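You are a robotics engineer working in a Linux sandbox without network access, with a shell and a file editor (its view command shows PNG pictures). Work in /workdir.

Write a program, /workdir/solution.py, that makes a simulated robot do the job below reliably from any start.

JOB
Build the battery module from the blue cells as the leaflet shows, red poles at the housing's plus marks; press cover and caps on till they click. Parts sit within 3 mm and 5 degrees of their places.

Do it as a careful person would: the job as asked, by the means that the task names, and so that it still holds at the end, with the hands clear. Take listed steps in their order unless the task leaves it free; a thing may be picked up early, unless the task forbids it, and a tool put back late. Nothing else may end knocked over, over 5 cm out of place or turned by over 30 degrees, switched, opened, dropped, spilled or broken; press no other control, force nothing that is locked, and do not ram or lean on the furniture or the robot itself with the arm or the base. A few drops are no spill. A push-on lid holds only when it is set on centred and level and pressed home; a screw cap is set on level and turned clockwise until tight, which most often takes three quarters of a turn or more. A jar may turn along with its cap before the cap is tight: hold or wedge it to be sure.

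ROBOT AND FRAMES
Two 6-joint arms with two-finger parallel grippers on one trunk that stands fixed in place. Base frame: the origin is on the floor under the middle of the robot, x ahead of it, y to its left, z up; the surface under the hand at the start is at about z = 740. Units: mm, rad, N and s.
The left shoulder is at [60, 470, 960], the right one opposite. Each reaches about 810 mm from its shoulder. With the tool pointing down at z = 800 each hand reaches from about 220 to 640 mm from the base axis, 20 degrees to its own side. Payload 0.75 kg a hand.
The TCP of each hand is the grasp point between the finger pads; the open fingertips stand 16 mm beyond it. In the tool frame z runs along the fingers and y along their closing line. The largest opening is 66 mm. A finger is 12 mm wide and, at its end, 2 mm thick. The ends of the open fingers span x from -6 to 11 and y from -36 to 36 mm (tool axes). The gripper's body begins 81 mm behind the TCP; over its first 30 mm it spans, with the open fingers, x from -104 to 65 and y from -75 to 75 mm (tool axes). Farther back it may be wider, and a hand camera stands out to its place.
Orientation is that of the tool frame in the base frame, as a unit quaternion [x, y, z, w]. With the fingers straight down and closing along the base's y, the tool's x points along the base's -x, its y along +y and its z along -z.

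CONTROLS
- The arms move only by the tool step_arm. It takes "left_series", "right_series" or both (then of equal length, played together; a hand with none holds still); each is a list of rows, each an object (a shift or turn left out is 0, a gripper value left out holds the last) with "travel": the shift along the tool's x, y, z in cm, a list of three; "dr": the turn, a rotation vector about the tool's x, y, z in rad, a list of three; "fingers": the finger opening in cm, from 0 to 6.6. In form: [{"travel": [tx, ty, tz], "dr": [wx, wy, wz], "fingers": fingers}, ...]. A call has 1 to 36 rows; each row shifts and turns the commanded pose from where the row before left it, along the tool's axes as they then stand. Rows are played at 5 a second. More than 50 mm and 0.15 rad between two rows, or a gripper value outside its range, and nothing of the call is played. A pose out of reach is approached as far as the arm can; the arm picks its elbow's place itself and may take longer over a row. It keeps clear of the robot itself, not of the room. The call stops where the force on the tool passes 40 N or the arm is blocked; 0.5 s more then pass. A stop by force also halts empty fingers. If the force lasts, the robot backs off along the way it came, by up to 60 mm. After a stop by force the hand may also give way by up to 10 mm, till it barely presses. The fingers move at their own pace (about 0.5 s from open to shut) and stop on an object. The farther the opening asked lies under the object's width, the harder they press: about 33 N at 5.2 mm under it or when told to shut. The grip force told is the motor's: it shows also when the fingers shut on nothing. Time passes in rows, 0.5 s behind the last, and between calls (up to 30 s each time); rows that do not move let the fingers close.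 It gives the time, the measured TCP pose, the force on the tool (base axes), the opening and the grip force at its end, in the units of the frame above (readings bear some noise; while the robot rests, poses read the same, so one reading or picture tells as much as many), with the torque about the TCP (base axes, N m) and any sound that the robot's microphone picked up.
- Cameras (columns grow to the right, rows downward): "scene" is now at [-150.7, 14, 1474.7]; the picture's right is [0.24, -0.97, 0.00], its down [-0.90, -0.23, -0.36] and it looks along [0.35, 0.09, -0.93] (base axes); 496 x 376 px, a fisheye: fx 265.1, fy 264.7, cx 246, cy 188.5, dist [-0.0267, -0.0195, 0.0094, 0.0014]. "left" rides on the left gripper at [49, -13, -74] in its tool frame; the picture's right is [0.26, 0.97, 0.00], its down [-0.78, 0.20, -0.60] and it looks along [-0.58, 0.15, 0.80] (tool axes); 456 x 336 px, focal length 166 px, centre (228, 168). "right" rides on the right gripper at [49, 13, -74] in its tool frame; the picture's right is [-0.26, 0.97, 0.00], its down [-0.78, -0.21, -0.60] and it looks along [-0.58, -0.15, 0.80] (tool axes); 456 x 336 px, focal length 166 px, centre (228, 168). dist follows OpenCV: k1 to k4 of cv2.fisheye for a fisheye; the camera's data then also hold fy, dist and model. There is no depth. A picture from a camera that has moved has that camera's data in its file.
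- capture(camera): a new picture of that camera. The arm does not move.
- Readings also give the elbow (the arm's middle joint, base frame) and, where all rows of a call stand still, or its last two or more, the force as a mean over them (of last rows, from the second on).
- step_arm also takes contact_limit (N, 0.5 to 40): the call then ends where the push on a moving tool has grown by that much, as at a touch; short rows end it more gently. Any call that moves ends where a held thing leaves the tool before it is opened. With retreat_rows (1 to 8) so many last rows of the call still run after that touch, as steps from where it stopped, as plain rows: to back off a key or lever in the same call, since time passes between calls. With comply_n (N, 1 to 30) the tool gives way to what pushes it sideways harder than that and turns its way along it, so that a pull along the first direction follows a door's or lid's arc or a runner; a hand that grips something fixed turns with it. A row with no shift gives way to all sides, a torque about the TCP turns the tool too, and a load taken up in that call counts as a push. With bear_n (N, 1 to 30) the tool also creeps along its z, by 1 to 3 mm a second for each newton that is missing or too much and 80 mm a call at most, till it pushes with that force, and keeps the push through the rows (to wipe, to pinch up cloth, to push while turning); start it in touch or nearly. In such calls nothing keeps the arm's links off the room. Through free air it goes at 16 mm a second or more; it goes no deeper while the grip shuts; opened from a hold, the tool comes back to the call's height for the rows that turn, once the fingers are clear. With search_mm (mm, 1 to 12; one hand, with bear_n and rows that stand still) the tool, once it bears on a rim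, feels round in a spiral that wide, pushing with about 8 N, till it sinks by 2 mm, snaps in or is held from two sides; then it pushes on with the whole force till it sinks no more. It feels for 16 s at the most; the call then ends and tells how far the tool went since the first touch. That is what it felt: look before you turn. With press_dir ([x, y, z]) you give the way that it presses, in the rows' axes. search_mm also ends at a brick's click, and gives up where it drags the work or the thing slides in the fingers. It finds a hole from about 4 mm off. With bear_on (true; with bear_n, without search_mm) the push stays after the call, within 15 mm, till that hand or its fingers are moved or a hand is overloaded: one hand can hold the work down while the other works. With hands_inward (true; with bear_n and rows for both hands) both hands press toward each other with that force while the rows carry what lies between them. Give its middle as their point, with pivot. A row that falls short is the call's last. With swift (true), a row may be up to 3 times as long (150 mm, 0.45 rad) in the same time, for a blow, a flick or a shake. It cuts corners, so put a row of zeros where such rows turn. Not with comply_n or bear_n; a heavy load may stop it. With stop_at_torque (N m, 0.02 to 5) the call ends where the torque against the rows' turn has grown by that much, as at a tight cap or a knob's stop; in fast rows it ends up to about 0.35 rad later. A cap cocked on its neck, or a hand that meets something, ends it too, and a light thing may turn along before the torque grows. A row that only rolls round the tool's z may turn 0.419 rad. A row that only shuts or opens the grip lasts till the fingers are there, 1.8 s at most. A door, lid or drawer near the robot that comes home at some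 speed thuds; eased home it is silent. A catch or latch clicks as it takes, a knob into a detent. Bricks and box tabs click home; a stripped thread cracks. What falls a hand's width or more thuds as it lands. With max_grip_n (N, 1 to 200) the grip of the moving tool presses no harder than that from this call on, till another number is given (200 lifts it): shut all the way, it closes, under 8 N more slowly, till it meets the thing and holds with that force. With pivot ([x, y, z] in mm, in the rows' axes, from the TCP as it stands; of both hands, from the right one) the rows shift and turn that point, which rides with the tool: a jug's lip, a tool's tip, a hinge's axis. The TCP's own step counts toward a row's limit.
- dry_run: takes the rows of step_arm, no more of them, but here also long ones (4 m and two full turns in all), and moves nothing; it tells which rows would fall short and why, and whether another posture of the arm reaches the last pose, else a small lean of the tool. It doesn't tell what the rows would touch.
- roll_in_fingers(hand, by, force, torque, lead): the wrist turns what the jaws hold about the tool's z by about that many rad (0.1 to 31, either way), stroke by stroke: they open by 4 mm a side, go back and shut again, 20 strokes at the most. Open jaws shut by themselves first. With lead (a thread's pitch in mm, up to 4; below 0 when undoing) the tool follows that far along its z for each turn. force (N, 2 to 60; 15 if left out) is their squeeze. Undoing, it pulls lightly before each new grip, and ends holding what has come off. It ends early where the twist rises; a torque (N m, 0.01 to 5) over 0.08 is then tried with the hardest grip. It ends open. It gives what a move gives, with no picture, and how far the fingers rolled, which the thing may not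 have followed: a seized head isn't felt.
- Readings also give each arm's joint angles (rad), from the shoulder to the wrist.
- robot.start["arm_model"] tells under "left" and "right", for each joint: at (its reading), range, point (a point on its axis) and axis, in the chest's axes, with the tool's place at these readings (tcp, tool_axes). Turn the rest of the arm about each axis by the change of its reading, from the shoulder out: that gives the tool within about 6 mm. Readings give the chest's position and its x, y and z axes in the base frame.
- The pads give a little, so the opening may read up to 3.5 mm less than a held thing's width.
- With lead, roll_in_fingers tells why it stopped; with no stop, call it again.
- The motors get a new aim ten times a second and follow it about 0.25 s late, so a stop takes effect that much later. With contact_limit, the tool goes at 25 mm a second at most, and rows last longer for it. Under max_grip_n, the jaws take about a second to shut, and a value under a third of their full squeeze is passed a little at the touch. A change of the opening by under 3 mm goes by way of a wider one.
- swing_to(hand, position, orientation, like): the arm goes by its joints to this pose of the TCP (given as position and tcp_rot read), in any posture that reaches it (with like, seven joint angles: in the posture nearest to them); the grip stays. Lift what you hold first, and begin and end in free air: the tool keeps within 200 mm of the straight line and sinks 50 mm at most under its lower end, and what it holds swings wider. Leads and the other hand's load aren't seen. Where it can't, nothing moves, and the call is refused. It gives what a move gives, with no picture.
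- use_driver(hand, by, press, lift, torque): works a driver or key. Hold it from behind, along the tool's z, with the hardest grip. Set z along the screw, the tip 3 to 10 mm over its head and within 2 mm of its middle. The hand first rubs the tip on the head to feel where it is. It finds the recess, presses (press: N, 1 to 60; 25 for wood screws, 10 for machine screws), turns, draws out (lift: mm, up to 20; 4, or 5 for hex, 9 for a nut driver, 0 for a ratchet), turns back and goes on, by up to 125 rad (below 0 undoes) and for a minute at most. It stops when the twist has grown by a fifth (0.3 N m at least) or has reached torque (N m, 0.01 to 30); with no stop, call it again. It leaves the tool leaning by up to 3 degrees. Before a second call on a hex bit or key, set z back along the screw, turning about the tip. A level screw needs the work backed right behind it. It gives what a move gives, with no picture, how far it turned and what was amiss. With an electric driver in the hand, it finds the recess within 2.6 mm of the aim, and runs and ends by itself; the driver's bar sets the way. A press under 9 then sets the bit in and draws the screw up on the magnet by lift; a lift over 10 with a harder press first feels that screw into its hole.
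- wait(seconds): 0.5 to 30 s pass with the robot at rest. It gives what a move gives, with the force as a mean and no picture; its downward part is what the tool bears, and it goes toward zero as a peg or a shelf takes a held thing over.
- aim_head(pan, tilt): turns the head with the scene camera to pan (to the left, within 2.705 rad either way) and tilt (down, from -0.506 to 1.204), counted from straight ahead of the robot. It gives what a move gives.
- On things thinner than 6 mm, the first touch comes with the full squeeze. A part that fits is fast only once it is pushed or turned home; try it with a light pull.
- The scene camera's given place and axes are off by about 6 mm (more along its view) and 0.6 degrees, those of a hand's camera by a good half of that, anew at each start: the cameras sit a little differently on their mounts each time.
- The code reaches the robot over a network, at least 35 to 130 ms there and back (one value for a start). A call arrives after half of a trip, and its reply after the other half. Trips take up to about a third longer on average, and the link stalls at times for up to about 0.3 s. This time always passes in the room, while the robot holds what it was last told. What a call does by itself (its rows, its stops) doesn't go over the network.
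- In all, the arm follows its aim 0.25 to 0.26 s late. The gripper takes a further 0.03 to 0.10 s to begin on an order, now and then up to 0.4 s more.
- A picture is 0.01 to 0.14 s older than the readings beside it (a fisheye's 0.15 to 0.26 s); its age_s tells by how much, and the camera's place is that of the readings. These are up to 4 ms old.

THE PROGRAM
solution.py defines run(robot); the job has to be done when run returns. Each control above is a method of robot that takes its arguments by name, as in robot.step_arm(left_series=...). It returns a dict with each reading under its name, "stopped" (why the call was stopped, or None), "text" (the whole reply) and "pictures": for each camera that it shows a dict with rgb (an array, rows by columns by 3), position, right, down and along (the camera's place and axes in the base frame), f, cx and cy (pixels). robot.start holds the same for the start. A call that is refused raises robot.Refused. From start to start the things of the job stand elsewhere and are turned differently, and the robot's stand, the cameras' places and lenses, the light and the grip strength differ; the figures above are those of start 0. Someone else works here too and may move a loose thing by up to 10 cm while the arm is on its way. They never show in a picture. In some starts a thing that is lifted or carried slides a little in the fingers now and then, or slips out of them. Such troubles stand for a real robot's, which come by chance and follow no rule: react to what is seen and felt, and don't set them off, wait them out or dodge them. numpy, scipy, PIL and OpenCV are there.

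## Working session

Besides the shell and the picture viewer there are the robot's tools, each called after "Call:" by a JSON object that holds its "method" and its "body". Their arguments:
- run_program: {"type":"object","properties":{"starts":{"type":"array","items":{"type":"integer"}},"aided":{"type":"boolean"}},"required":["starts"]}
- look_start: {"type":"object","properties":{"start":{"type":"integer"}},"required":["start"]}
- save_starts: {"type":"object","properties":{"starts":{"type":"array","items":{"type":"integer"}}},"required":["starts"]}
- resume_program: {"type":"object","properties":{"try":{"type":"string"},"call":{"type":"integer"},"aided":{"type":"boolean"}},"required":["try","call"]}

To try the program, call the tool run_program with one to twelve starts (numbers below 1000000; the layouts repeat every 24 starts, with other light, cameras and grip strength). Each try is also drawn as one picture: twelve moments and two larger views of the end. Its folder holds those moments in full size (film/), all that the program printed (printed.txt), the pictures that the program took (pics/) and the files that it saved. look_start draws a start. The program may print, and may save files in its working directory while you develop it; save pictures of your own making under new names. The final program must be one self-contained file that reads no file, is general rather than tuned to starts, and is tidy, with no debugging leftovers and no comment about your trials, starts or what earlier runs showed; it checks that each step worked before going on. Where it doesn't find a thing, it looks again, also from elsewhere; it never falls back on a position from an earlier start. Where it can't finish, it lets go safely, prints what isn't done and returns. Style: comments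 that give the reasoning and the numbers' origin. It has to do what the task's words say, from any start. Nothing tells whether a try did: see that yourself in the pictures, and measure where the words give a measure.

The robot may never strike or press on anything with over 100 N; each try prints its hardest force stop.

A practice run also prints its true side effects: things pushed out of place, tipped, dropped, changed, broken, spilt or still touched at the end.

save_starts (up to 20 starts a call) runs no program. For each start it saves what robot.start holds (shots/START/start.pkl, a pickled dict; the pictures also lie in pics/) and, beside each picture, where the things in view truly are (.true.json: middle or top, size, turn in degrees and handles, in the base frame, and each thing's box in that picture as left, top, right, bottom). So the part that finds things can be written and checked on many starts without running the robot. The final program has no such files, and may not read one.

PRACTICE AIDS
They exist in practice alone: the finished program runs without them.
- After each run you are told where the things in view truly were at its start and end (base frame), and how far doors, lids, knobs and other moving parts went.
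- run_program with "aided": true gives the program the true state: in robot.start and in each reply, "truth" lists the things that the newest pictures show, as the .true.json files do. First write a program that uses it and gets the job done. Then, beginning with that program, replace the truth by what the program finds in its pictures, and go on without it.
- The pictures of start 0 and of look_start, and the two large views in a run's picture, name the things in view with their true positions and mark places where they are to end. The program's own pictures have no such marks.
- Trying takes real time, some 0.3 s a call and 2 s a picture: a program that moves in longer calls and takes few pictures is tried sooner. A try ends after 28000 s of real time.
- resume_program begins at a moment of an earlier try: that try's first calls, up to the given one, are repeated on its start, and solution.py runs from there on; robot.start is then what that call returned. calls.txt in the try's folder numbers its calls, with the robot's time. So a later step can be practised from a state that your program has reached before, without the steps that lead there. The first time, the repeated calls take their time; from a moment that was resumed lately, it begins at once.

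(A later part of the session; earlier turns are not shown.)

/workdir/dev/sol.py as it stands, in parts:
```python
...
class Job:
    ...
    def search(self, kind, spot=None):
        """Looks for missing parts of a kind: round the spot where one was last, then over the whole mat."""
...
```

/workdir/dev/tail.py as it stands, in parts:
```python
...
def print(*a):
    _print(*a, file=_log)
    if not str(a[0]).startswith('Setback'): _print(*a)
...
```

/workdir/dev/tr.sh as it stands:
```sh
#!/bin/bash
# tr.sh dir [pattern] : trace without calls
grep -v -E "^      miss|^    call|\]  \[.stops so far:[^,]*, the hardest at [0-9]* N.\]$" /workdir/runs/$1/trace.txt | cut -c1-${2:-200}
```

View /tmp/m.png

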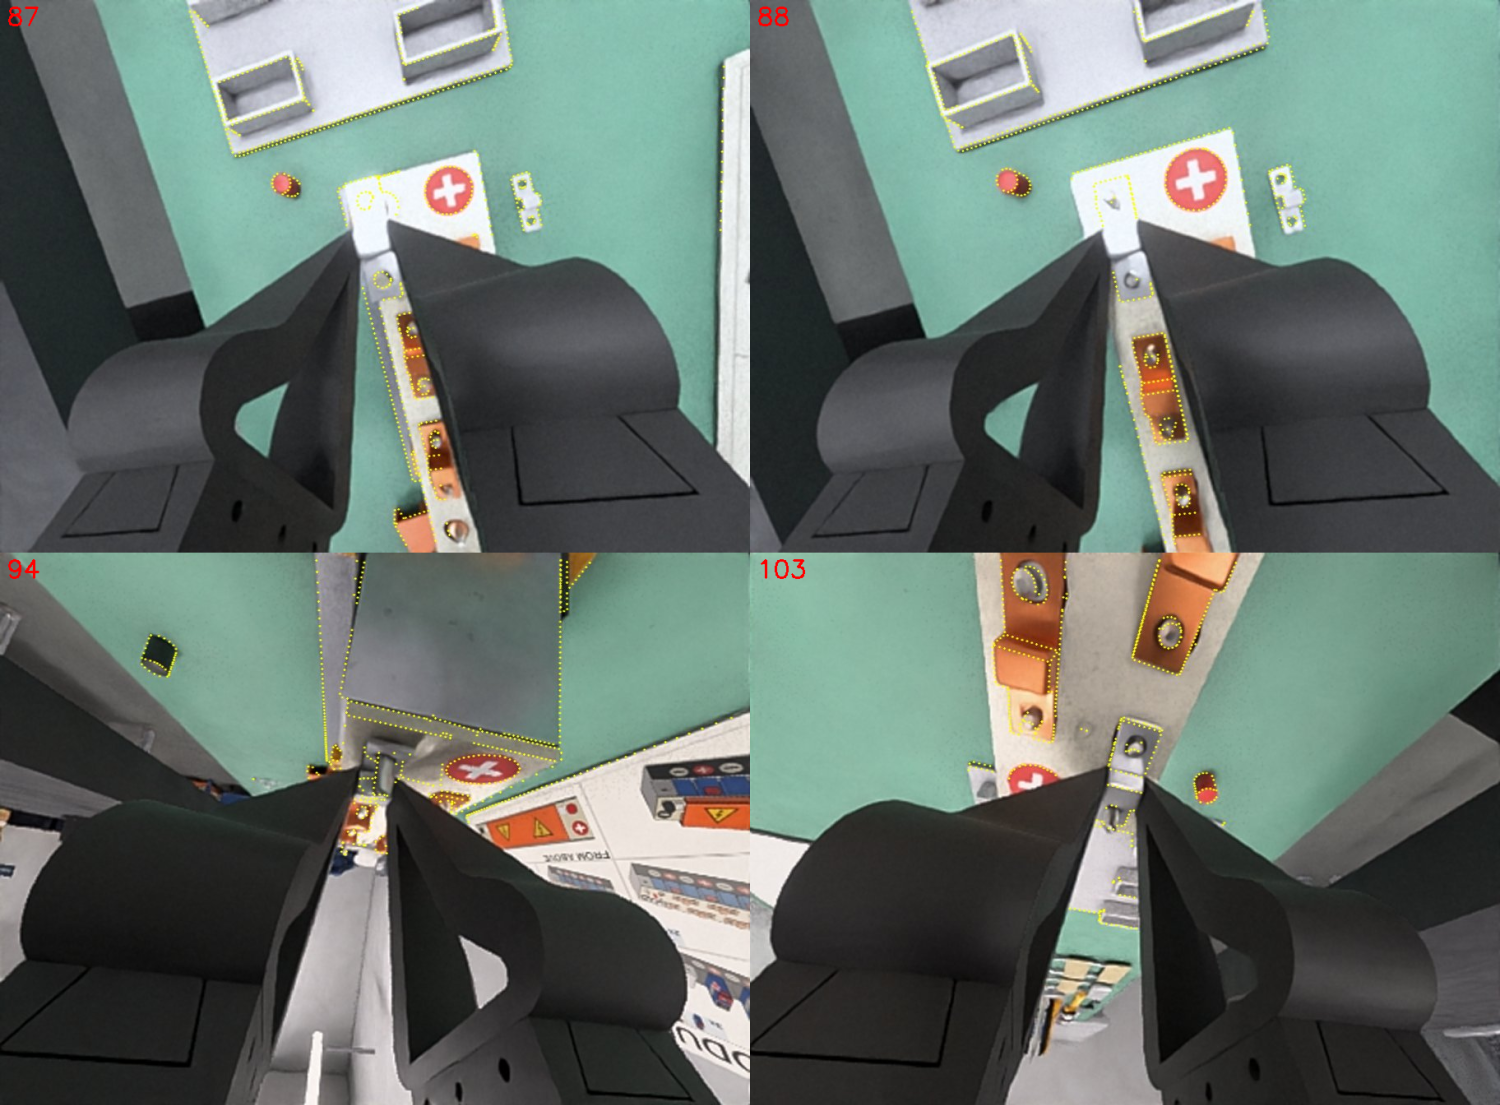

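```bash
cd /workdir; dev/tr.sh 021_start200 230 | tail -n 22; for s in 197 215; do echo == $s; dev/tr.sh 021_start$s 200 | grep -B4 -A3 -E "don't get down|does not sit"; done
```

```text
   held misfit 3.94
Setback: something is in the way of the left hand
    look#109 black cap held=True ok=True pres 0.81 agree 0.94 d [ 0.1  0.5 -1.2] [-2.8  0.3 -0.1] true [-144.  -99.   47.] yaw -32 tilt 3 err [-0.6  0.2 -1.3]
    look#110 black cap held=False ok=True pres 0.91 agree 0.97 d [ 0.  -0.5 -1.4] [-1.3  0.8 -0.1] true [-142. -100.    4.] yaw -32 tilt 0 err [-0.5  0.2 -2.1]
 LEG black cap [391. 190. 748.] up1.00 left cost 4.2 home True stop None rough False w15.5 lean 36
    look#111 black cap held=False ok=True pres 0.52 agree 0.89 d [-0.  -0.8  0.2] [-0.5  0.2 -0.1] true [-142. -100.    4.] yaw -32 tilt 0 err [ 0.2 -0.1 -1.8]
    look#112 black cap held=True ok=True pres 0.57 agree 0.89 d [ 0.7  0.9 -0.7] [1.1 0.7 0. ] true [-142. -101.   50.] yaw -33 tilt 0 err [ 0.1  1.9 -2.9]
    look#113 black cap held=True ok=True pres 0.72 agree 0.88 d [ 0.1  0.1 -1.3] [0.1 0.2 0.2] true [104. -14. 142.] yaw 19 tilt 2 err [ 1.  -0.8 -3.7]
   down [ 3.  -1.5  8.2]
   pressed 10 [ 3.6 -1.3  7.8]
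   pressed 18 [ 3.8 -1.5  7.8]
   pressed 26 [ 4.5 -0.4  8. ]
    look#114 black cap held=True ok=True pres 0.59 agree 0.96 d [-0.1 -0.3 -0.7] [-0.9  0.7  0.1] true [103. -11. 122.] yaw 19 tilt 3 err [ 0.9  0.  -4.1]
   held misfit 2.47
    look#115 black cap held=True ok=True pres 0.69 agree 0.94 d [ 0.3  0.3 -0.8] [ 0.4 -0.1  0.1] true [103. -11. 141.] yaw 19 tilt 3 err [ 1.   0.1 -5.4]
   down [-1.5  0.2 -3.3]
    CALL#409 t978 l n16  gap14.8 F[-10   8  -2]  ['heard:snap']
   pressed 10 [-2.6  0.9 -4.6]
    look#116 black cap held=False ok=True pres 0.64 agree 0.76 d [0.1 0.5 0.2] [-0.1 -0.  -0.1] true [104. -18. 111.] yaw 18 tilt 0 err [ 0.3  1.  -4.9]
   misfit 1.48 [ 1.6 -1.3 -4.4]
The module is built.
END cpu 131 calls 413
== 197
    look#39 cell held=True ok=True pres 1.22 agree 0.81 d [ 5.9 -0.7 -0.3] [-0.5 -4.2  0.8] true [-74. -89.  91.] yaw -59 tilt 4 err [ 0.2  0.3 -0.3]
    look#40 cell held=False ok=True pres 1.26 agree 0.88 d [-0.3 -0.4  0.2] [ 0.1  0.7 -0.6] true [-75. -89.  45.] yaw -59 tilt 0 err [ 0.2 -0.5 -0.4]
 LEG cell [390.  26. 790.] up1.00 right cost 1.9 home True stop None rough False w56 lean 11
    look#41 cell held=False ok=True pres 1.31 agree 0.79 d [1.7 0.  0.1] [-0.  -1.2  0. ] true [-75. -89.  45.] yaw -59 tilt 0 err [-0.2  0.1 -0.3]
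Setback: the fingers don't get down to the cell
 LEG cell [390.  26. 790.] up1.00 right cost 2.1 home True stop None rough False w56 lean 23
    look#42 cell held=False ok=True pres 1.59 agree 0.85 d [-1.   0.2  0.3] [-0.1  0.4  0.6] true [-75. -89.  45.] yaw -59 tilt 0 err [-0.  -0.6 -0.1]
Setback: the fingers don't get down to the cell
 LEG cell [390.  26. 791.] up1.00 right cost 6.8 home True stop None rough False w56 lean 12
    look#43 cell held=False ok=True pres 1.33 agree 0.79 d [ 1.1 -0.1 -0.3] [ 0.1 -0.4 -0.3] true [-75. -89.  45.] yaw -59 tilt 0 err [-0.2  0.2 -0.4]
    look#44 cell held=True ok=True pres 1.42 agree 0.85 d [-0.4 -0.3 -1.4] [-0.4  0.  -0.5] true [-78. -90.  87.] yaw -59 tilt 0 err [-0.4 -0.3 -1.4]
--
    look#76 carrier held=True ok=True pres 0.65 agree 0.71 d [-0.  -0.   0.1] [0.2 0.1 0. ] true [  1.   0. 110.] yaw 0 tilt 1 err [ 0.8  0.2 -0.2]
   held misfit 0.51
    look#77 carrier held=False ok=True pres 0.54 agree 0.88 d [ 0.5 -0.3 -2. ] [ 0.6  0.3 -0. ] true [  2.  -1. 108.] yaw 0 tilt 0 err [ 0.4  0.8 -0.1]
   misfit 1.70 [ 2.3 -0.6  4.9]
Setback: the carrier does not sit in its place
 LEG carrier [479. -51. 854.] up1.00 right cost 2.4 home True stop None rough False w58.4 lean 22
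    look#78 carrier held=False ok=True pres 0.63 agree 0.80 d [ 0.  -0.2  0. ] [-0.   0.  -0.1] true [  2.  -1. 108.] yaw 0 tilt 0 err [ 0.4  0.6 -0.1]
    look#79 carrier held=True ok=True pres 0.54 agree 0.61 d [-1.   0.3  0.6] [ 0.5  0.4 -0.3] true [  2.  -3. 151.] yaw 0 tilt 1 err [0.4 1.3 0.7]
--
    look#104 copper strap held=False ok=True pres 0.66 agree 0.92 d [-0.2  0.   0.5] [ 0.1  0.2 -0.3] true [-29. -17. 104.] yaw 0 tilt 0 err [-1.   1.1 -0.3]
   misfit 0.16 [-0.3 -0.4 -0.1]
 LEG copper strap [ 374. -208.  745.] up1.00 right cost 1.1 home True stop None rough False w12.8 lean 12
    look#105 copper strap held=False ok=True pres 0.93 agree 0.28/0.33/0.69 d [-1.2 -3.8  3.7] [  0.2  -1.8 -13.7] true [ 163. -105.   -1.] yaw -33 tilt 0 err [-1.7  2.1  3.5]
Setback: the fingers don't get down to the copper strap
 LEG copper strap [ 377. -210.  749.] up1.00 right cost 0.9 home True stop None rough False w12.8 lean 14
    look#106 copper strap held=False ok=True pres 0.97 agree 0.57/0.58 d [-2.1  0.3 -3.2] [-1.5  1.7 -0.3] true [ 163. -105.   -1.] yaw -34 tilt 0 err [-0.4  0.7  0.2]
Setback: the fingers don't get down to the copper strap
 LEG copper strap [ 376. -212.  745.] up1.00 right cost 1.2 home True stop None rough False w8.6 lean 13
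    look#107 copper strap held=False ok=True pres 0.97 agree 0.53 d [ 0.1 -1.  -0.4] [ 0.2  0.5 -1.5] true [ 163. -104.   -1.] yaw -37 tilt 0 err [ 0.   0.6 -0.2]
    look#108 copper strap held=True ok=True pres 0.78 agree 0.78 d [-0.2 -0.6 -0. ] [-4.  -0.2  1.3] true [ 163. -103.   44.] yaw -34 tilt 1 err [ 0.5 -0.6 -1.2]
== 215
SURVEY [('copper', 4)] [485.  59. 790.] cpu 43
 ROOM copper strap [602.   7. 745.] up1.00 left cost 124.5 home False stop [607. 501.] rough True w15 lean 51
    look#1 copper strap held=False ok=True pres 0.86 agree 0.82 d [-0.5  0.6 -0.3] [-0.2 -0.4  0. ] true [ 52. 117.  -1.] yaw 27 tilt 0 err [ 0.3 -0.3  0.5]
Setback: the fingers don't get down to the copper strap
 ROOM copper strap [602.   8. 745.] up1.00 right cost 129.9 home False stop [362. 154.] rough True w15 lean 37
    look#2 copper strap held=False ok=True pres 0.88 agree 0.78 d [ 0.8 -1.1  0. ] [-1.  -0.2 -0.4] true [ 52. 116.  -1.] yaw 27 tilt 0 err [1.4 0.1 0.5]
    look#3 copper strap held=True ok=True pres 0.42 agree 0.78/0.69 d [ 0.1 -0.2  2.5] [ 0.5 -0.1 -0.5] true [ 55. 115.  44.] yaw 53 tilt 7 err [ 0.7 -0.  -0.4]
--
    look#28 cell held=True ok=True pres 1.05 agree 0.78 d [-2.2 -1.2  0.2] [-0.7  1.2 -0. ] true [-44.   1.  55.] yaw 0 tilt 2 err [0.5 2.  0.9]
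   held misfit 0.59
    look#29 cell held=False ok=True pres 0.93 agree 0.97 d [-0.6 -0.5  1.3] [-1.2  0.3 -0.5] true [-44.   0.  55.] yaw 0 tilt 0 err [0.9 2.3 2.2]
   misfit 1.10 [-3.4 -4.4  2.7]
Setback: the cell does not sit in its place
 LEG cell [592. 188. 790.] up1.00 left cost 6.4 home False stop [448. 507.] rough False w56 lean 22
    look#30 cell held=False ok=True pres 1.58 agree 0.86 d [-0.4 -1.2  0.5] [-0.5  0.1  0.6] true [-129.  108.   45.] yaw 69 tilt 0 err [ 0.5 -0.3 -0.7]
    look#31 cell held=True ok=True pres 1.12 agree 0.81 d [-0.5  0.  -1.4] [ 0.2 -0.3 -0.4] true [-129.  107.   88.] yaw 69 tilt 0 err [-0.   0.4 -0.2]
```

```bash
cd /workdir; for s in 194 ; do echo == $s; dev/tr.sh 021_start$s 200 | grep -B26 -A3 -E "does not go"; dev/tr.sh 021_start$s 200 | grep -B12 -A3 -E "does not sit"; done;  dev/tr.sh 021_start214 200 | grep -B12 -A12 -E "searched .12"
```

```text
== 194
    look#31 cell held=True ok=True pres 1.02 agree 0.76 d [ 0.6 -1.4 -0.9] [-0.8 -0.1  0. ] true [-149. -129.   91.] yaw -69 tilt 1 err [-0.2  0.9 -0.5]
    look#32 cell held=False ok=True pres 1.10 agree 0.91 d [-0.4 -0.   0.7] [-0.   0.8 -0.3] true [-149. -127.   45.] yaw -69 tilt 0 err [-0.   0.7 -0.2]
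 LEG cell [365. 102. 790.] up1.00 right cost 3.7 home True stop None rough False w56 lean 37
    look#33 cell held=False ok=True pres 1.69 agree 0.81 d [-0.5  1.2 -0.3] [ 0.8 -0.   1. ] true [-149. -127.   45.] yaw -69 tilt 0 err [-0.3 -0.  -0.6]
    look#34 cell held=True ok=True pres 1.79 agree 0.73 d [ 1.8 -0.5  0. ] [-0.5 -1.3 -0.7] true [-149. -127.   91.] yaw -68 tilt 0 err [-0.8  0.6 -0.4]
    look#35 cell held=True ok=True pres 1.35 agree 0.75 d [-0.4  0.2 -0.4] [ 0.1  0.7 -0.2] true [-45.  -2. 164.] yaw 0 tilt 1 err [0.3 0.9 1. ]
    look#36 cell held=True ok=True pres 1.18 agree 0.78 d [-1.   0.2 -0.6] [ 0.2  1.1 -1.2] true [-44.   1. 115.] yaw 1 tilt 1 err [-0.8 -0.1 -0.4]
   down [0. 0. 9.]
    look#37 cell held=True ok=True pres 1.01 agree 0.78 d [-0.6  0.   0.1] [ 0.   0.4 -0.4] true [-44.   0.  96.] yaw 1 tilt 1 err [-0.9  0.  -0.2]
   held misfit 13.78
    look#38 cell held=True ok=True pres 1.18 agree 0.79 d [ 0.  -0.1 -0. ] [-0.   0.  -0.2] true [-44.   0. 118.] yaw 1 tilt 1 err [-1.1  0.1 -1.2]
   down [0.9 1.4 8.8]
    look#39 cell held=True ok=True pres 1.05 agree 0.79 d [-1.9 -0.4  0.1] [-0.3  1.2 -0.3] true [-45.   0.  97.] yaw 2 tilt 0 err [-1.1  0.9 -0.5]
   held misfit 14.01
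    look#40 cell held=True ok=True pres 1.18 agree 0.81 d [-0.6 -0.   0.1] [ 0.   0.3 -0.1] true [-45.   0. 116.] yaw 2 tilt 1 err [-0.6  0.4 -0.3]
   down [ 1.4  2.9 12.5]
    look#41 cell held=True ok=True pres 1.06 agree 0.76 d [-0.8  0.   0.1] [-0.   0.5 -0. ] true [-47.   1. 100.] yaw 2 tilt 1 err [-1.3  0.3 -0. ]
   held misfit 15.18
    look#42 cell held=True ok=True pres 1.18 agree 0.73 d [ 0.6 -0.   0.3] [ 0.  -0.7 -0.2] true [-47.   3. 117.] yaw 2 tilt 1 err [-1.2 -0.2 -0.5]
   down [1.2 0.1 9. ]
    look#43 cell held=True ok=True pres 1.02 agree 0.75 d [-1.5 -0.1 -0.2] [-0.1  1.3 -0.1] true [-45.   1.  98.] yaw 3 tilt 0 err [-1.   0.2 -0.9]
   held misfit 14.18
    look#44 cell held=True ok=True pres 1.17 agree 0.73 d [-0.2 -0.1  0. ] [-0.1  0.  -0.2] true [-45.   2. 116.] yaw 2 tilt 1 err [-0.6  0.6 -1.1]
   down [ 2.1  0.4 11.2]
    look#45 cell held=True ok=True pres 1.04 agree 0.77 d [-1.3  0.   0.3] [ 0.   0.7 -0. ] true [-45.   1. 100.] yaw 3 tilt 0 err [-0.7  0.8 -0.6]
   held misfit 14.97
Setback: the cell does not go into its place
    look#46 cell held=True ok=True pres 1.80 agree 0.79 d [ 0.2 -0.3  0.1] [-0.3 -0.3  0.1] true [ 313. -154.   88.] yaw -4 tilt 1 err [-1.6  0.4  0.3]
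    look#47 cell held=False ok=True pres 1.72 agree 0.79 d [-2.2  1.4 -0.3] [0.7 1.6 2.6] true [ 313. -156.   45.] yaw -5 tilt 0 err [-0.9  0.5 -0.4]
 LEG cell [ 339. -360.  791.] up1.00 right cost 3.7 home True stop None rough False w56 lean 29
   held misfit 0.50
    look#87 copper strap held=False ok=True pres 0.47 agree 0.86 d [ 0.4 -0.1  0.4] [-0.6  0.1 -0. ] true [-61.  17. 104.] yaw -1 tilt 0 err [-0.3  0.9  0.4]
   misfit 0.52 [ 0.5 -1.5  0.6]
 LEG copper strap [ 395. -163.  745.] up1.00 right cost 1.9 home True stop None rough False w12.8 lean 12
    look#88 copper strap held=False ok=True pres 0.93 agree 0.88 d [-0.   0.2  0.4] [-0.   0.3 -0.9] true [116. -99.  -1.] yaw -80 tilt 0 err [-0.3  1.   0.1]
    look#89 copper strap held=True ok=True pres 0.90 agree 0.92 d [0.4 0.2 0.5] [-0.1  3.  -0.2] true [119. -97.  45.] yaw -80 tilt 0 err [-0.6  0.  -0.8]
    look#90 copper strap held=True ok=True pres 0.73 agree 0.84 d [0.  0.2 0.3] [0.1 0.4 0.1] true [ -1.  19. 124.] yaw 0 tilt 3 err [0.  1.1 1.4]
   down [1.5 1.1 1. ]
    look#91 copper strap held=True ok=True pres 0.61 agree 0.93 d [-0.5  0.   0.8] [ 0.2  2.2 -0.4] true [ -1.  17. 104.] yaw 0 tilt 1 err [-0.6  1.   1.6]
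   held misfit 0.83
    look#92 copper strap held=False ok=True pres 0.65 agree 0.84 d [0.1 0.5 0.2] [-0.7  2.2 -0.5] true [  0.  17. 104.] yaw 0 tilt 0 err [-1.3  1.6  1.8]
   misfit 1.09 [-1.1  1.9  2.1]
Setback: the copper strap does not sit in its place
 LEG copper strap [346. -10. 745.] up1.00 right cost 1.2 home True stop None rough False w12.8 lean 12
    look#93 copper strap held=False ok=True pres 0.96 agree 0.76 d [-0.2  0.4 -0.2] [-0.1 -0.2 -0.1] true [ -37. -147.   -1.] yaw -41 tilt 0 err [-0.8  0.5 -0.5]
    look#94 copper strap held=True ok=True pres 0.85 agree 0.64 d [ 0.7 -0.1  0.6] [-0.5  0.7  0.1] true [ -37. -146.   46.] yaw -41 tilt 0 err [-1.2  1.  -1.2]
    look#109 cover held=False ok=True pres 0.64 agree 0.92 d [-0.3 -0.4 -0.2] [0.7 2.  0.1] true [  1.  -1. 106.] yaw 0 tilt 0 err [-0.7  0.3  0.6]
   misfit 0.40 [-0.8  0.8  0.6]
 LEG red cap [415.  -4. 750.] up1.00 left cost 0.5 home True stop None rough False w15.5 lean 22
    look#110 red cap held=False ok=True pres 0.87 agree 1.00/0.82 d [-0.  -0.   0.1] [0.5 0.2 0. ] true [-42. -73.   4.] yaw -62 tilt 0 err [-0.7  0.7 -0.1]
    look#111 red cap held=True ok=True pres 0.86 agree 0.93 d [-0.1  0.6 -0.4] [-0.  -0.8  0.1] true [-39. -71.  48.] yaw -62 tilt 0 err [0.4 0.5 0.9]
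    look#112 red cap held=True ok=True pres 0.90 agree 0.70 d [ 0.4  0.1 -0.8] [ 0.6  0.1 -0.1] true [-106.  -14.  136.] yaw 25 tilt 1 err [-1.   1.   0.5]
   down [ 4.9 -1.7 10.8]
    look#113 red cap held=True ok=True pres 0.94 agree 0.64 d [-0.1  0.  -0.4] [-0.8  0.1 -0.3] true [-103.  -11.  122.] yaw 26 tilt 1 err [-1.4  0.4 -0.9]
   held misfit 3.54
    look#114 red cap held=True ok=True pres 0.93 agree 0.73 d [ 0.  -0.2 -0.4] [-0.2 -0.4 -0. ] true [-102.  -11.  136.] yaw 26 tilt 1 err [-1.5  1.1 -0.6]
   down [ 5.6 -2.4 10.4]
    CALL#387 t915 l n1 {'bear_n': 8, 'search_mm': 4} gap15.2 F[-9  8  8]  ['the left tool went since the first touch:[6.7, -1.1, -8.7]']
   searched [12.7 -4.1  1.4]
   pressed 10 [15.2 -0.9 -5.2]
   pressed 18 [15.5 -2.2 -7.1]
   pressed 26 [16.3 -2.1 -6.6]
    look#115 red cap held=True ok=True pres 0.81 agree 0.06/0.06/0.43/0.47 d [-1.7 -2.7  5.2] [-19.   -3.1  -6.6] true [-104.    0.  110.] yaw 17 tilt 25 err [ 0.2 -2.  -1.4]
   held misfit 4.07
    look#116 red cap held=True ok=True pres 0.90 agree 0.67 d [1.7 0.3 0.3] [-0.7 -0.8 -0.3] true [-104.   -1.  137.] yaw 17 tilt 25 err [-0.1 -0.  -1.1]
   down [-0.4  0.5 -0.1]
    CALL#397 t944 l n16  gap14.9 F[ 6 -6  0]  ['heard:snap']
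   pressed 10 [ 0.4  0.4 -0.7]
    look#117 red cap held=False ok=True pres 0.92 agree 0.83 d [ 0.1 -0.6 -0. ] [-0.3  0.3 -0.2] true [-104.  -16.  111.] yaw 22 tilt 0 err [-0.5  0.2 -1.2]
   misfit 0.23 [ 0.3 -0.1 -0.7]
 LEG black cap [301. -52. 750.] up1.00 right cost 0.2 home True stop None rough False w15.5 lean 0
```

```bash
cd /workdir; cat dev/tr.sh; cat dev/tail.py; grep -n -A14 "look#41 " runs/021_start197/trace.txt | cut -c1-220
```

```text
#!/bin/bash
# tr.sh dir [pattern] : trace without calls
grep -v -E "^      miss|^    call|\]  \[.stops so far:[^,]*, the hardest at [0-9]* N.\]$" /workdir/runs/$1/trace.txt | cut -c1-${2:-200}


# ---- dev only
import time, pickle, os, re
np.set_printoptions(precision=1, suppress=True, linewidth=200)
_log = open('trace.txt', 'w', buffering=1); _print = print; _n = [0]; _job = [None]; _truth = [[]]; _calls = [0]; _H = [None]
_NAME = {'blue cell': CELL, 'module housing': HOUSING, 'busbar carrier': CARRIER, 'copper strap': COPPER_STRAP, 'silver strap': SILVER_STRAP, 'busbar cover': COVER, 'red pole cap': RED_CAP, 'black pole cap': BLACK_CAP}
def print(*a):
    _print(*a, file=_log)
    if not str(a[0]).startswith('Setback'): _print(*a)
def _t(*a): _print(*a, file=_log)
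def note(*a):
    def f(x):
        if isinstance(x, Leg): return f"{x.part.kind.name} {x.part.middle.round()} up{x.part.pose[2,2]:.2f} {x.side} cost {x.cost:.1f} home {x.home} stop {None if x.stop is None else x.stop[:2,3].round()} rough {x.grasp.rough} w{x.grasp.width} lean {np.degrees(np.arccos(-(x.part.pose@x.grasp.poses[0])[2,2])):.0f}"
        return f'{x:.2f}' if isinstance(x, float) else x
    _t('' if a[0].isupper() else '  ', *map(f, a))
def _wrap(cls, name, after):
    f = getattr(cls, name)
    def g(self, *a, **k):
        r = f(self, *a, **k); after(self, r, *a, **k); return r
    setattr(cls, name, g)
class _Robot:
    def __init__(s, r): s.r = r; s.start = r.start; s.Refused = r.Refused
    def __getattr__(s, name):
        def g(**k):
            r = getattr(s.r, name)(**k); _calls[0] += 1
            if name == 'capture':
                _truth[0] = r.get('truth', []); s.data = r['pictures'][k['camera']]
                for t in _truth[0]:
                    if t['name'] == 'module housing': _H[0] = t
            return r
        return g
def _call(s, r, rows, **o):
    o = {k: v for k, v in o.items() if k != 'press_dir'}
    extra = [k + ':' + str(v) for k, v in s.reply.items() if k not in _keys and k not in ('truth', 'stopped', 'text', 'pictures') and 'allow a turn' not in k and 'mean force' not in k and 'stops so far' not in k]
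    _t(f"    {'CALL' if r or extra or o else 'call'}#{_calls[0]} t{s.reply['time_s']:.0f} {s.side[0]} n{len(rows)} {o or ''} gap{s.gap:.1f} F{np.round(s.reply[s.side+'_ft_force']).astype(int)} {r or ''} {extra or ''}")
_text = [0]
_wrap(Arm, 'call', _call)
def _play(s, r, path, pace, *a, **k):
    e = s.tool[:3, 3] - s.world.tool(s.side, path[-1])[:3, 3]
    _t(f"      miss {e.round(1)} q {((s.joints-path[-1])*1e3).round(1)} way {s.ways.round(1)} fr [{s.friction:.2f}] at {s.joints.round(3).tolist()} aim {s.aim.round(4).tolist()}")
_wrap(Arm, 'play', _play)
_wrap(Arm, 'learn', lambda s, r, *a: r or _t('   UNEXPLAINED miss', (a[0]*1e3).round()))
def _overlay(w, p, k=2):
    im = cv2.resize(p.rgb, None, fx=k, fy=k, interpolation=cv2.INTER_CUBIC); sc = w.scene(p)
    for i in range(len(w.things)):
        for u in p.project(apply(sc[i][1], p.outline(sc, i)[0])): cv2.circle(im, tuple(np.round(((u+.5)*k-.5)*4).astype(int)), 3, (255, 255, 0), -1, cv2.LINE_AA, 2)
    return im
def _state(w):
    return dict(things=[(t.kind.name, t.pose, t.slots, t.hand, t.built_in) for t in w.things], errors=dict(w.errors), mounts=dict(w.mounts), seen_at=dict(w.seen_at), cov=w.covariance.copy(), mat=w.mat.solids[0])
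_obs = World.observe
def _observe(s, p, *a, **k):
    r = _obs(s, p, *a, **k); s.last = p, r; s.seen = getattr(s, 'seen', []) + [r]; return r
World.observe = _observe
def _true(w, part, tool=None):
    c = [t for t in _truth[0] if _NAME.get(t['name']) is part.kind]
    if not c or not _H[0]: return ''
    pose = part.pose if tool is None else tool @ part.pose
    m = apply(inv(w.housing.pose) @ pose, part.kind.shape.middle[None])[0]
    H = shift((*_H[0]['centre'][:2], 746)) @ turn(Z, _H[0]['yaw'] * DEG)
    q = apply(inv(H), np.array([t['centre'] for t in c], float)); i = np.linalg.norm(q - m, axis=1).argmin()
    return f"true {q[i].round(1)} yaw {(c[i]['yaw']-_H[0]['yaw']+90)%180-90:.0f} tilt {c[i]['tilt']} err {(m-q[i]).round(1)}"
_lk = Job.look
def _look(s, arm, part, *a, **k):
    w = s.world; st = _state(w); before = part.pose; pal = (arm.palette.mat, arm.palette.level); _n[0] += 1
    w.seen = []; r = _lk(s, arm, part, *a, **k); p, ag = w.last
    d = untwist(inv(before) @ part.pose); data = dict(s.robot.data); data['rgb'] = cv2.imencode('.png', data['rgb'])[1]
    pickle.dump(dict(st, part=w.things.index(part), side=arm.side, data=data, palette=pal, truth=_truth[0], H=_H[0], reply={k: v for k, v in arm.reply.items() if k not in ('truth', 'pictures', 'text')}), open(f'snap{_n[0]:03d}.pkl', 'wb'))
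    _t(f"    look#{_n[0]} {part.kind.name} held={bool(part.hand)} ok={r} pres {w.presence(part,[p]):.2f} agree {'/'.join('%.2f' % a.get(part,-1) for a in w.seen)} d {d[:3].round(1)} {(d[3:]/DEG).round(1)} {_true(w, part, arm.tool if part.hand else None)}")
    cv2.imwrite(f'look{_n[0]:03d}.jpg', _overlay(w, p)[..., ::-1], [cv2.IMWRITE_JPEG_QUALITY, 85])
    return r
Job.look = _look
def _survey(s, r, *a):
    pickle.dump(_state(s.world), open('survey.pkl', 'wb'))
    _t('SURVEY', [(k.name[:6], len(s.world.all_of(k))) for k in PARTS if len(s.world.all_of(k)) != k.count], s.world.things[0].middle.round(), 'cpu %.0f' % time.process_time())
_wrap(Job, 'survey', _survey)
def _search(s, r, kind, spot=None):
    _t('SEARCHED', kind.name, spot, '->', [(t.middle.round().tolist(), round(t.pose[2, 2], 2)) for t in s.world.all_of(kind) if not t.built_in], 'missing' * s.world.missing(kind), _true(s.world, s.world.things[-1]))
_wrap(Job, 'search', _search)
_run = run
def run(robot):
    global _keys
    _keys = set(robot.start)
    try: _run(_Robot(robot))
    except Exception:
        import traceback; _t(traceback.format_exc()); _print('CRASH', traceback.format_exc()[-150:])
    finally: _t('END cpu %.0f calls %d' % (time.process_time(), _calls[0]))
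284:    look#41 cell held=False ok=True pres 1.31 agree 0.79 d [1.7 0.  0.1] [-0.  -1.2  0. ] true [-75. -89.  45.] yaw -59 tilt 0 err [-0.2  0.1 -0.3]
285-    call#186 t496 r n7  gap66.1 F[ 2  3 16]  
286-      miss [ 5.5  7.8 21.9] q [  2.4 -25.  -19.9 -11.4  -3.8  -5.1] way [-1.  1.  1. -1. -1.  1.] fr [0.94] at [1.019, 0.841, 0.984, -0.133, 1.073, -2.583] aim [1.0122, 0.8545, 1.0012, -0.1231, 1.0751, -2.5736]
287-    call#187 t497 r n2  gap66.1 F[ 2  3 15]  
288-    call#188 t499 r n6  gap66.1 F[ 1  1 -6]  
289-      miss [-1.8  0.3 -3.1] q [  1.9  -0.2  10.6   2.2 -10.   -2.7] way [ 0.1 -1.  -1.   1.   1.  -1. ] fr [0.94] at [1.021, 0.815, 0.962, -0.127, 1.122, -2.594] aim [1.0195, 0.7771, 0.9354, -0.1288, 1.1321, -2.5956]
290-Setback: the fingers don't get down to the cell
291- LEG cell [390.  26. 790.] up1.00 right cost 2.1 home True stop None rough False w56 lean 23
292-    call#189 t505 r n21  gap66.1 F[ 3  3 -4]  
293-    call#190 t510 r n21  gap66.1 F[1 2 4]  
294-      miss [-2.9  3.8 -0.7] q [ 7.6  2.9 -1.2 -2.1 -7.6 -0.7] way [ 0.9  1.   1.  -1.  -1.   1. ] fr [0.96] at [1.042, 0.723, 1.121, -0.229, 0.948, 0.632] aim [1.0385, 0.7092, 1.1191, -0.2303, 0.9518, 0.6371]
295-    look#42 cell held=False ok=True pres 1.59 agree 0.85 d [-1.   0.2  0.3] [-0.1  0.4  0.6] true [-75. -89.  45.] yaw -59 tilt 0 err [-0.  -0.6 -0.1]
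296-    call#192 t513 r n7  gap66.1 F[-2 -1 11]  
297-      miss [ 1.5  6.3 12.4] q [  3.9 -10.3 -17.9  -2.    2.6 -11. ] way [-1.  1.  1. -1. -1.  1.] fr [0.95] at [1.037, 0.773, 1.145, -0.237, 0.862, 0.632] aim [1.0286, 0.7722, 1.1601, -0.2383, 0.8557, 0.6474]
298-    call#193 t515 r n5  gap66.1 F[ 1  2 12]  
```

```bash
cd /workdir/dev; cat > t25.py <<'EOF'
import re,glob,numpy as np,collections
np.set_printoptions(precision=2,suppress=True,linewidth=190)
def vec(s): return np.array([float(x) for x in s.replace(',',' ').split()])
rows=collections.defaultdict(list); first=collections.defaultdict(list); cap=collections.defaultdict(list)
for f in sorted(glob.glob('../runs/02[01]_*/trace.txt')):
    L=open(f).read().split('\n')
    for i,l in enumerate(L):
        if l.startswith(' LEG') or l.startswith(' ROOM'):
            kind=re.match(r' \w+ ([a-z ]+) \[',l).group(1)
            j=i+1;last=None
            while j<len(L) and 'look#' not in L[j] and not L[j].startswith((' LEG',' ROOM')):
                if L[j].startswith('      miss'): last=L[j]
                j+=1
            if j+2>=len(L) or 'look#' not in L[j] or not L[j+2].startswith('      miss') or last is None: continue
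            out=[]
            for m in (last,L[j+2]):
                g=re.match(r' +miss \[(.*?)\] q \[(.*?)\] way \[(.*?)\] fr \[(.*?)\] at \[(.*?)\]',m);e,q,way,at=vec(g[1]),vec(g[2]),vec(g[3]),vec(g[5])
                c,s=np.cos(at[0]),np.sin(at[0]);out+=[e[0]*c+e[1]*s,-e[0]*s+e[1]*c,e[2]]
            rows[kind.split()[-1]].append(out+[q[0],way[0]])
            k=j+1;n=0;d=[]
            while k<len(L) and not L[k].startswith((' LEG',' ROOM')):
                if 'held misfit' in L[k] : d.append(float(L[k].split()[-1]))
                if 'heard:snap' in L[k] and kind.split()[-1] in('cap','cover'): d.append(0);break
                k+=1
            if d: first[kind].append(len(d))
        g=re.search(r'look#\d+ (\w+ cap|\w+ strap|cell) held=(\w+) ok=True.* true \[(.*?)\].* err \[(.*?)\]',l)
        if g:
            t,e=vec(g[3]),vec(g[4])
            if np.abs(e).max()<8: cap[g[1],g[2],'high' if t[2]>100 else 'low'].append(e)
for k,v in rows.items():
    v=np.array(v);print(k,len(v),'rms',np.sqrt((v[:,:6]**2).mean(0)),'p90',np.percentile(abs(v[:,:6]),90,axis=0),'mean',v[:,:6].mean(0))
v=np.vstack([rows[k] for k in('strap','cap')])
for lo,hi in((-1.1,-.99),(-.99,.99),(.99,1.1)):
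    m=(v[:,7]>lo)&(v[:,7]<=hi);print('way',lo,hi,m.sum(),v[m,6].mean(),v[m,6].std())
for k,v in first.items(): print(k,np.bincount(v))
for k,v in sorted(cap.items()): v=np.array(v);print(k,len(v),v.mean(0),v.std(0))
EOF
python3 t25.py
```

```text
strap 189 rms [1.16 1.43 1.13 1.2  0.99 1.53] p90 [1.87 2.31 1.9  1.92 1.47 1.52] mean [-0.13 -0.28  0.32 -0.35  0.09  0.4 ]
cell 230 rms [1.04 1.51 1.23 1.48 1.16 4.37] p90 [1.7  2.33 2.   1.58 1.42 1.9 ] mean [-0.09  0.38  0.09  0.02 -0.04  0.67]
carrier 32 rms [0.89 1.71 0.99 1.11 0.8  1.02] p90 [1.47 2.92 1.79 1.97 1.48 1.7 ] mean [-0.17 -0.23  0.03 -0.21  0.12  0.3 ]
cover 26 rms [1.07 1.29 1.32 1.08 0.87 0.85] p90 [1.23 1.89 2.15 1.76 1.39 1.25] mean [ 0.12 -0.2   0.16 -0.21  0.23  0.  ]
cap 52 rms [1.29 1.8  1.36 1.42 1.11 1.23] p90 [2.43 2.91 2.29 2.43 1.72 1.9 ] mean [-0.13 -0.47  0.46 -0.6   0.03 -0.14]
way -1.1 -0.99 53 1.030188679245283 1.6518240238928532
way -0.99 0.99 105 0.38571428571428573 1.9239061739041212
way 0.99 1.1 83 -0.616867469879518 1.874162899215864
cell [  0 136   5   0   3   2]
carrier [ 0 24]
copper strap [  0 103  12]
silver strap [ 0 42  3  0  1  1]
cover [ 0 21  1]
red cap [ 0 18  3  1]
black cap [ 0 20  3]
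('black cap', 'False', 'high') 22 [-0.28  0.08 -2.03] [0.85 0.47 1.03]
('black cap', 'False', 'low') 28 [-0.24  0.22 -0.7 ] [0.57 0.66 0.78]
('black cap', 'True', 'high') 30 [-0.48 -0.06 -1.46] [1.02 0.72 1.37]
('black cap', 'True', 'low') 28 [-0.33  0.42 -1.13] [0.89 0.93 0.89]
('cell', 'False', 'low') 443 [0.08 0.03 0.24] [0.79 0.86 0.91]
('cell', 'True', 'high') 321 [ 0.01 -0.06 -0.49] [0.77 0.74 0.71]
('cell', 'True', 'low') 443 [-0.02  0.05 -0.17] [0.88 0.79 0.99]
('copper strap', 'False', 'high') 115 [-0.14  0.39  0.17] [0.66 0.56 0.95]
('copper strap', 'False', 'low') 139 [0.04 0.16 0.3 ] [0.58 0.65 0.53]
('copper strap', 'True', 'high') 254 [-0.38  0.39 -0.29] [0.82 0.57 1.04]
('copper strap', 'True', 'low') 135 [-0.1  -0.03 -0.52] [0.79 0.74 0.82]
('red cap', 'False', 'high') 22 [-0.03  0.27 -1.76] [0.74 0.55 0.92]
('red cap', 'False', 'low') 32 [-0.06  0.31 -0.33] [0.48 0.54 0.7 ]
('red cap', 'True', 'high') 32 [ 0.14  0.3  -1.21] [1.09 0.75 0.98]
('red cap', 'True', 'low') 32 [-0.08  0.28 -0.75] [0.68 0.79 0.92]
('silver strap', 'False', 'high') 46 [-0.03  0.02  0.3 ] [0.73 0.56 0.91]
('silver strap', 'False', 'low') 72 [-0.03  0.11  0.37] [0.52 0.67 0.52]
('silver strap', 'True', 'high') 113 [-0.25  0.23  0.28] [0.89 0.63 0.76]
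('silver strap', 'True', 'low') 72 [ 0.22  0.22 -0.  ] [1.32 1.39 1.27]
```

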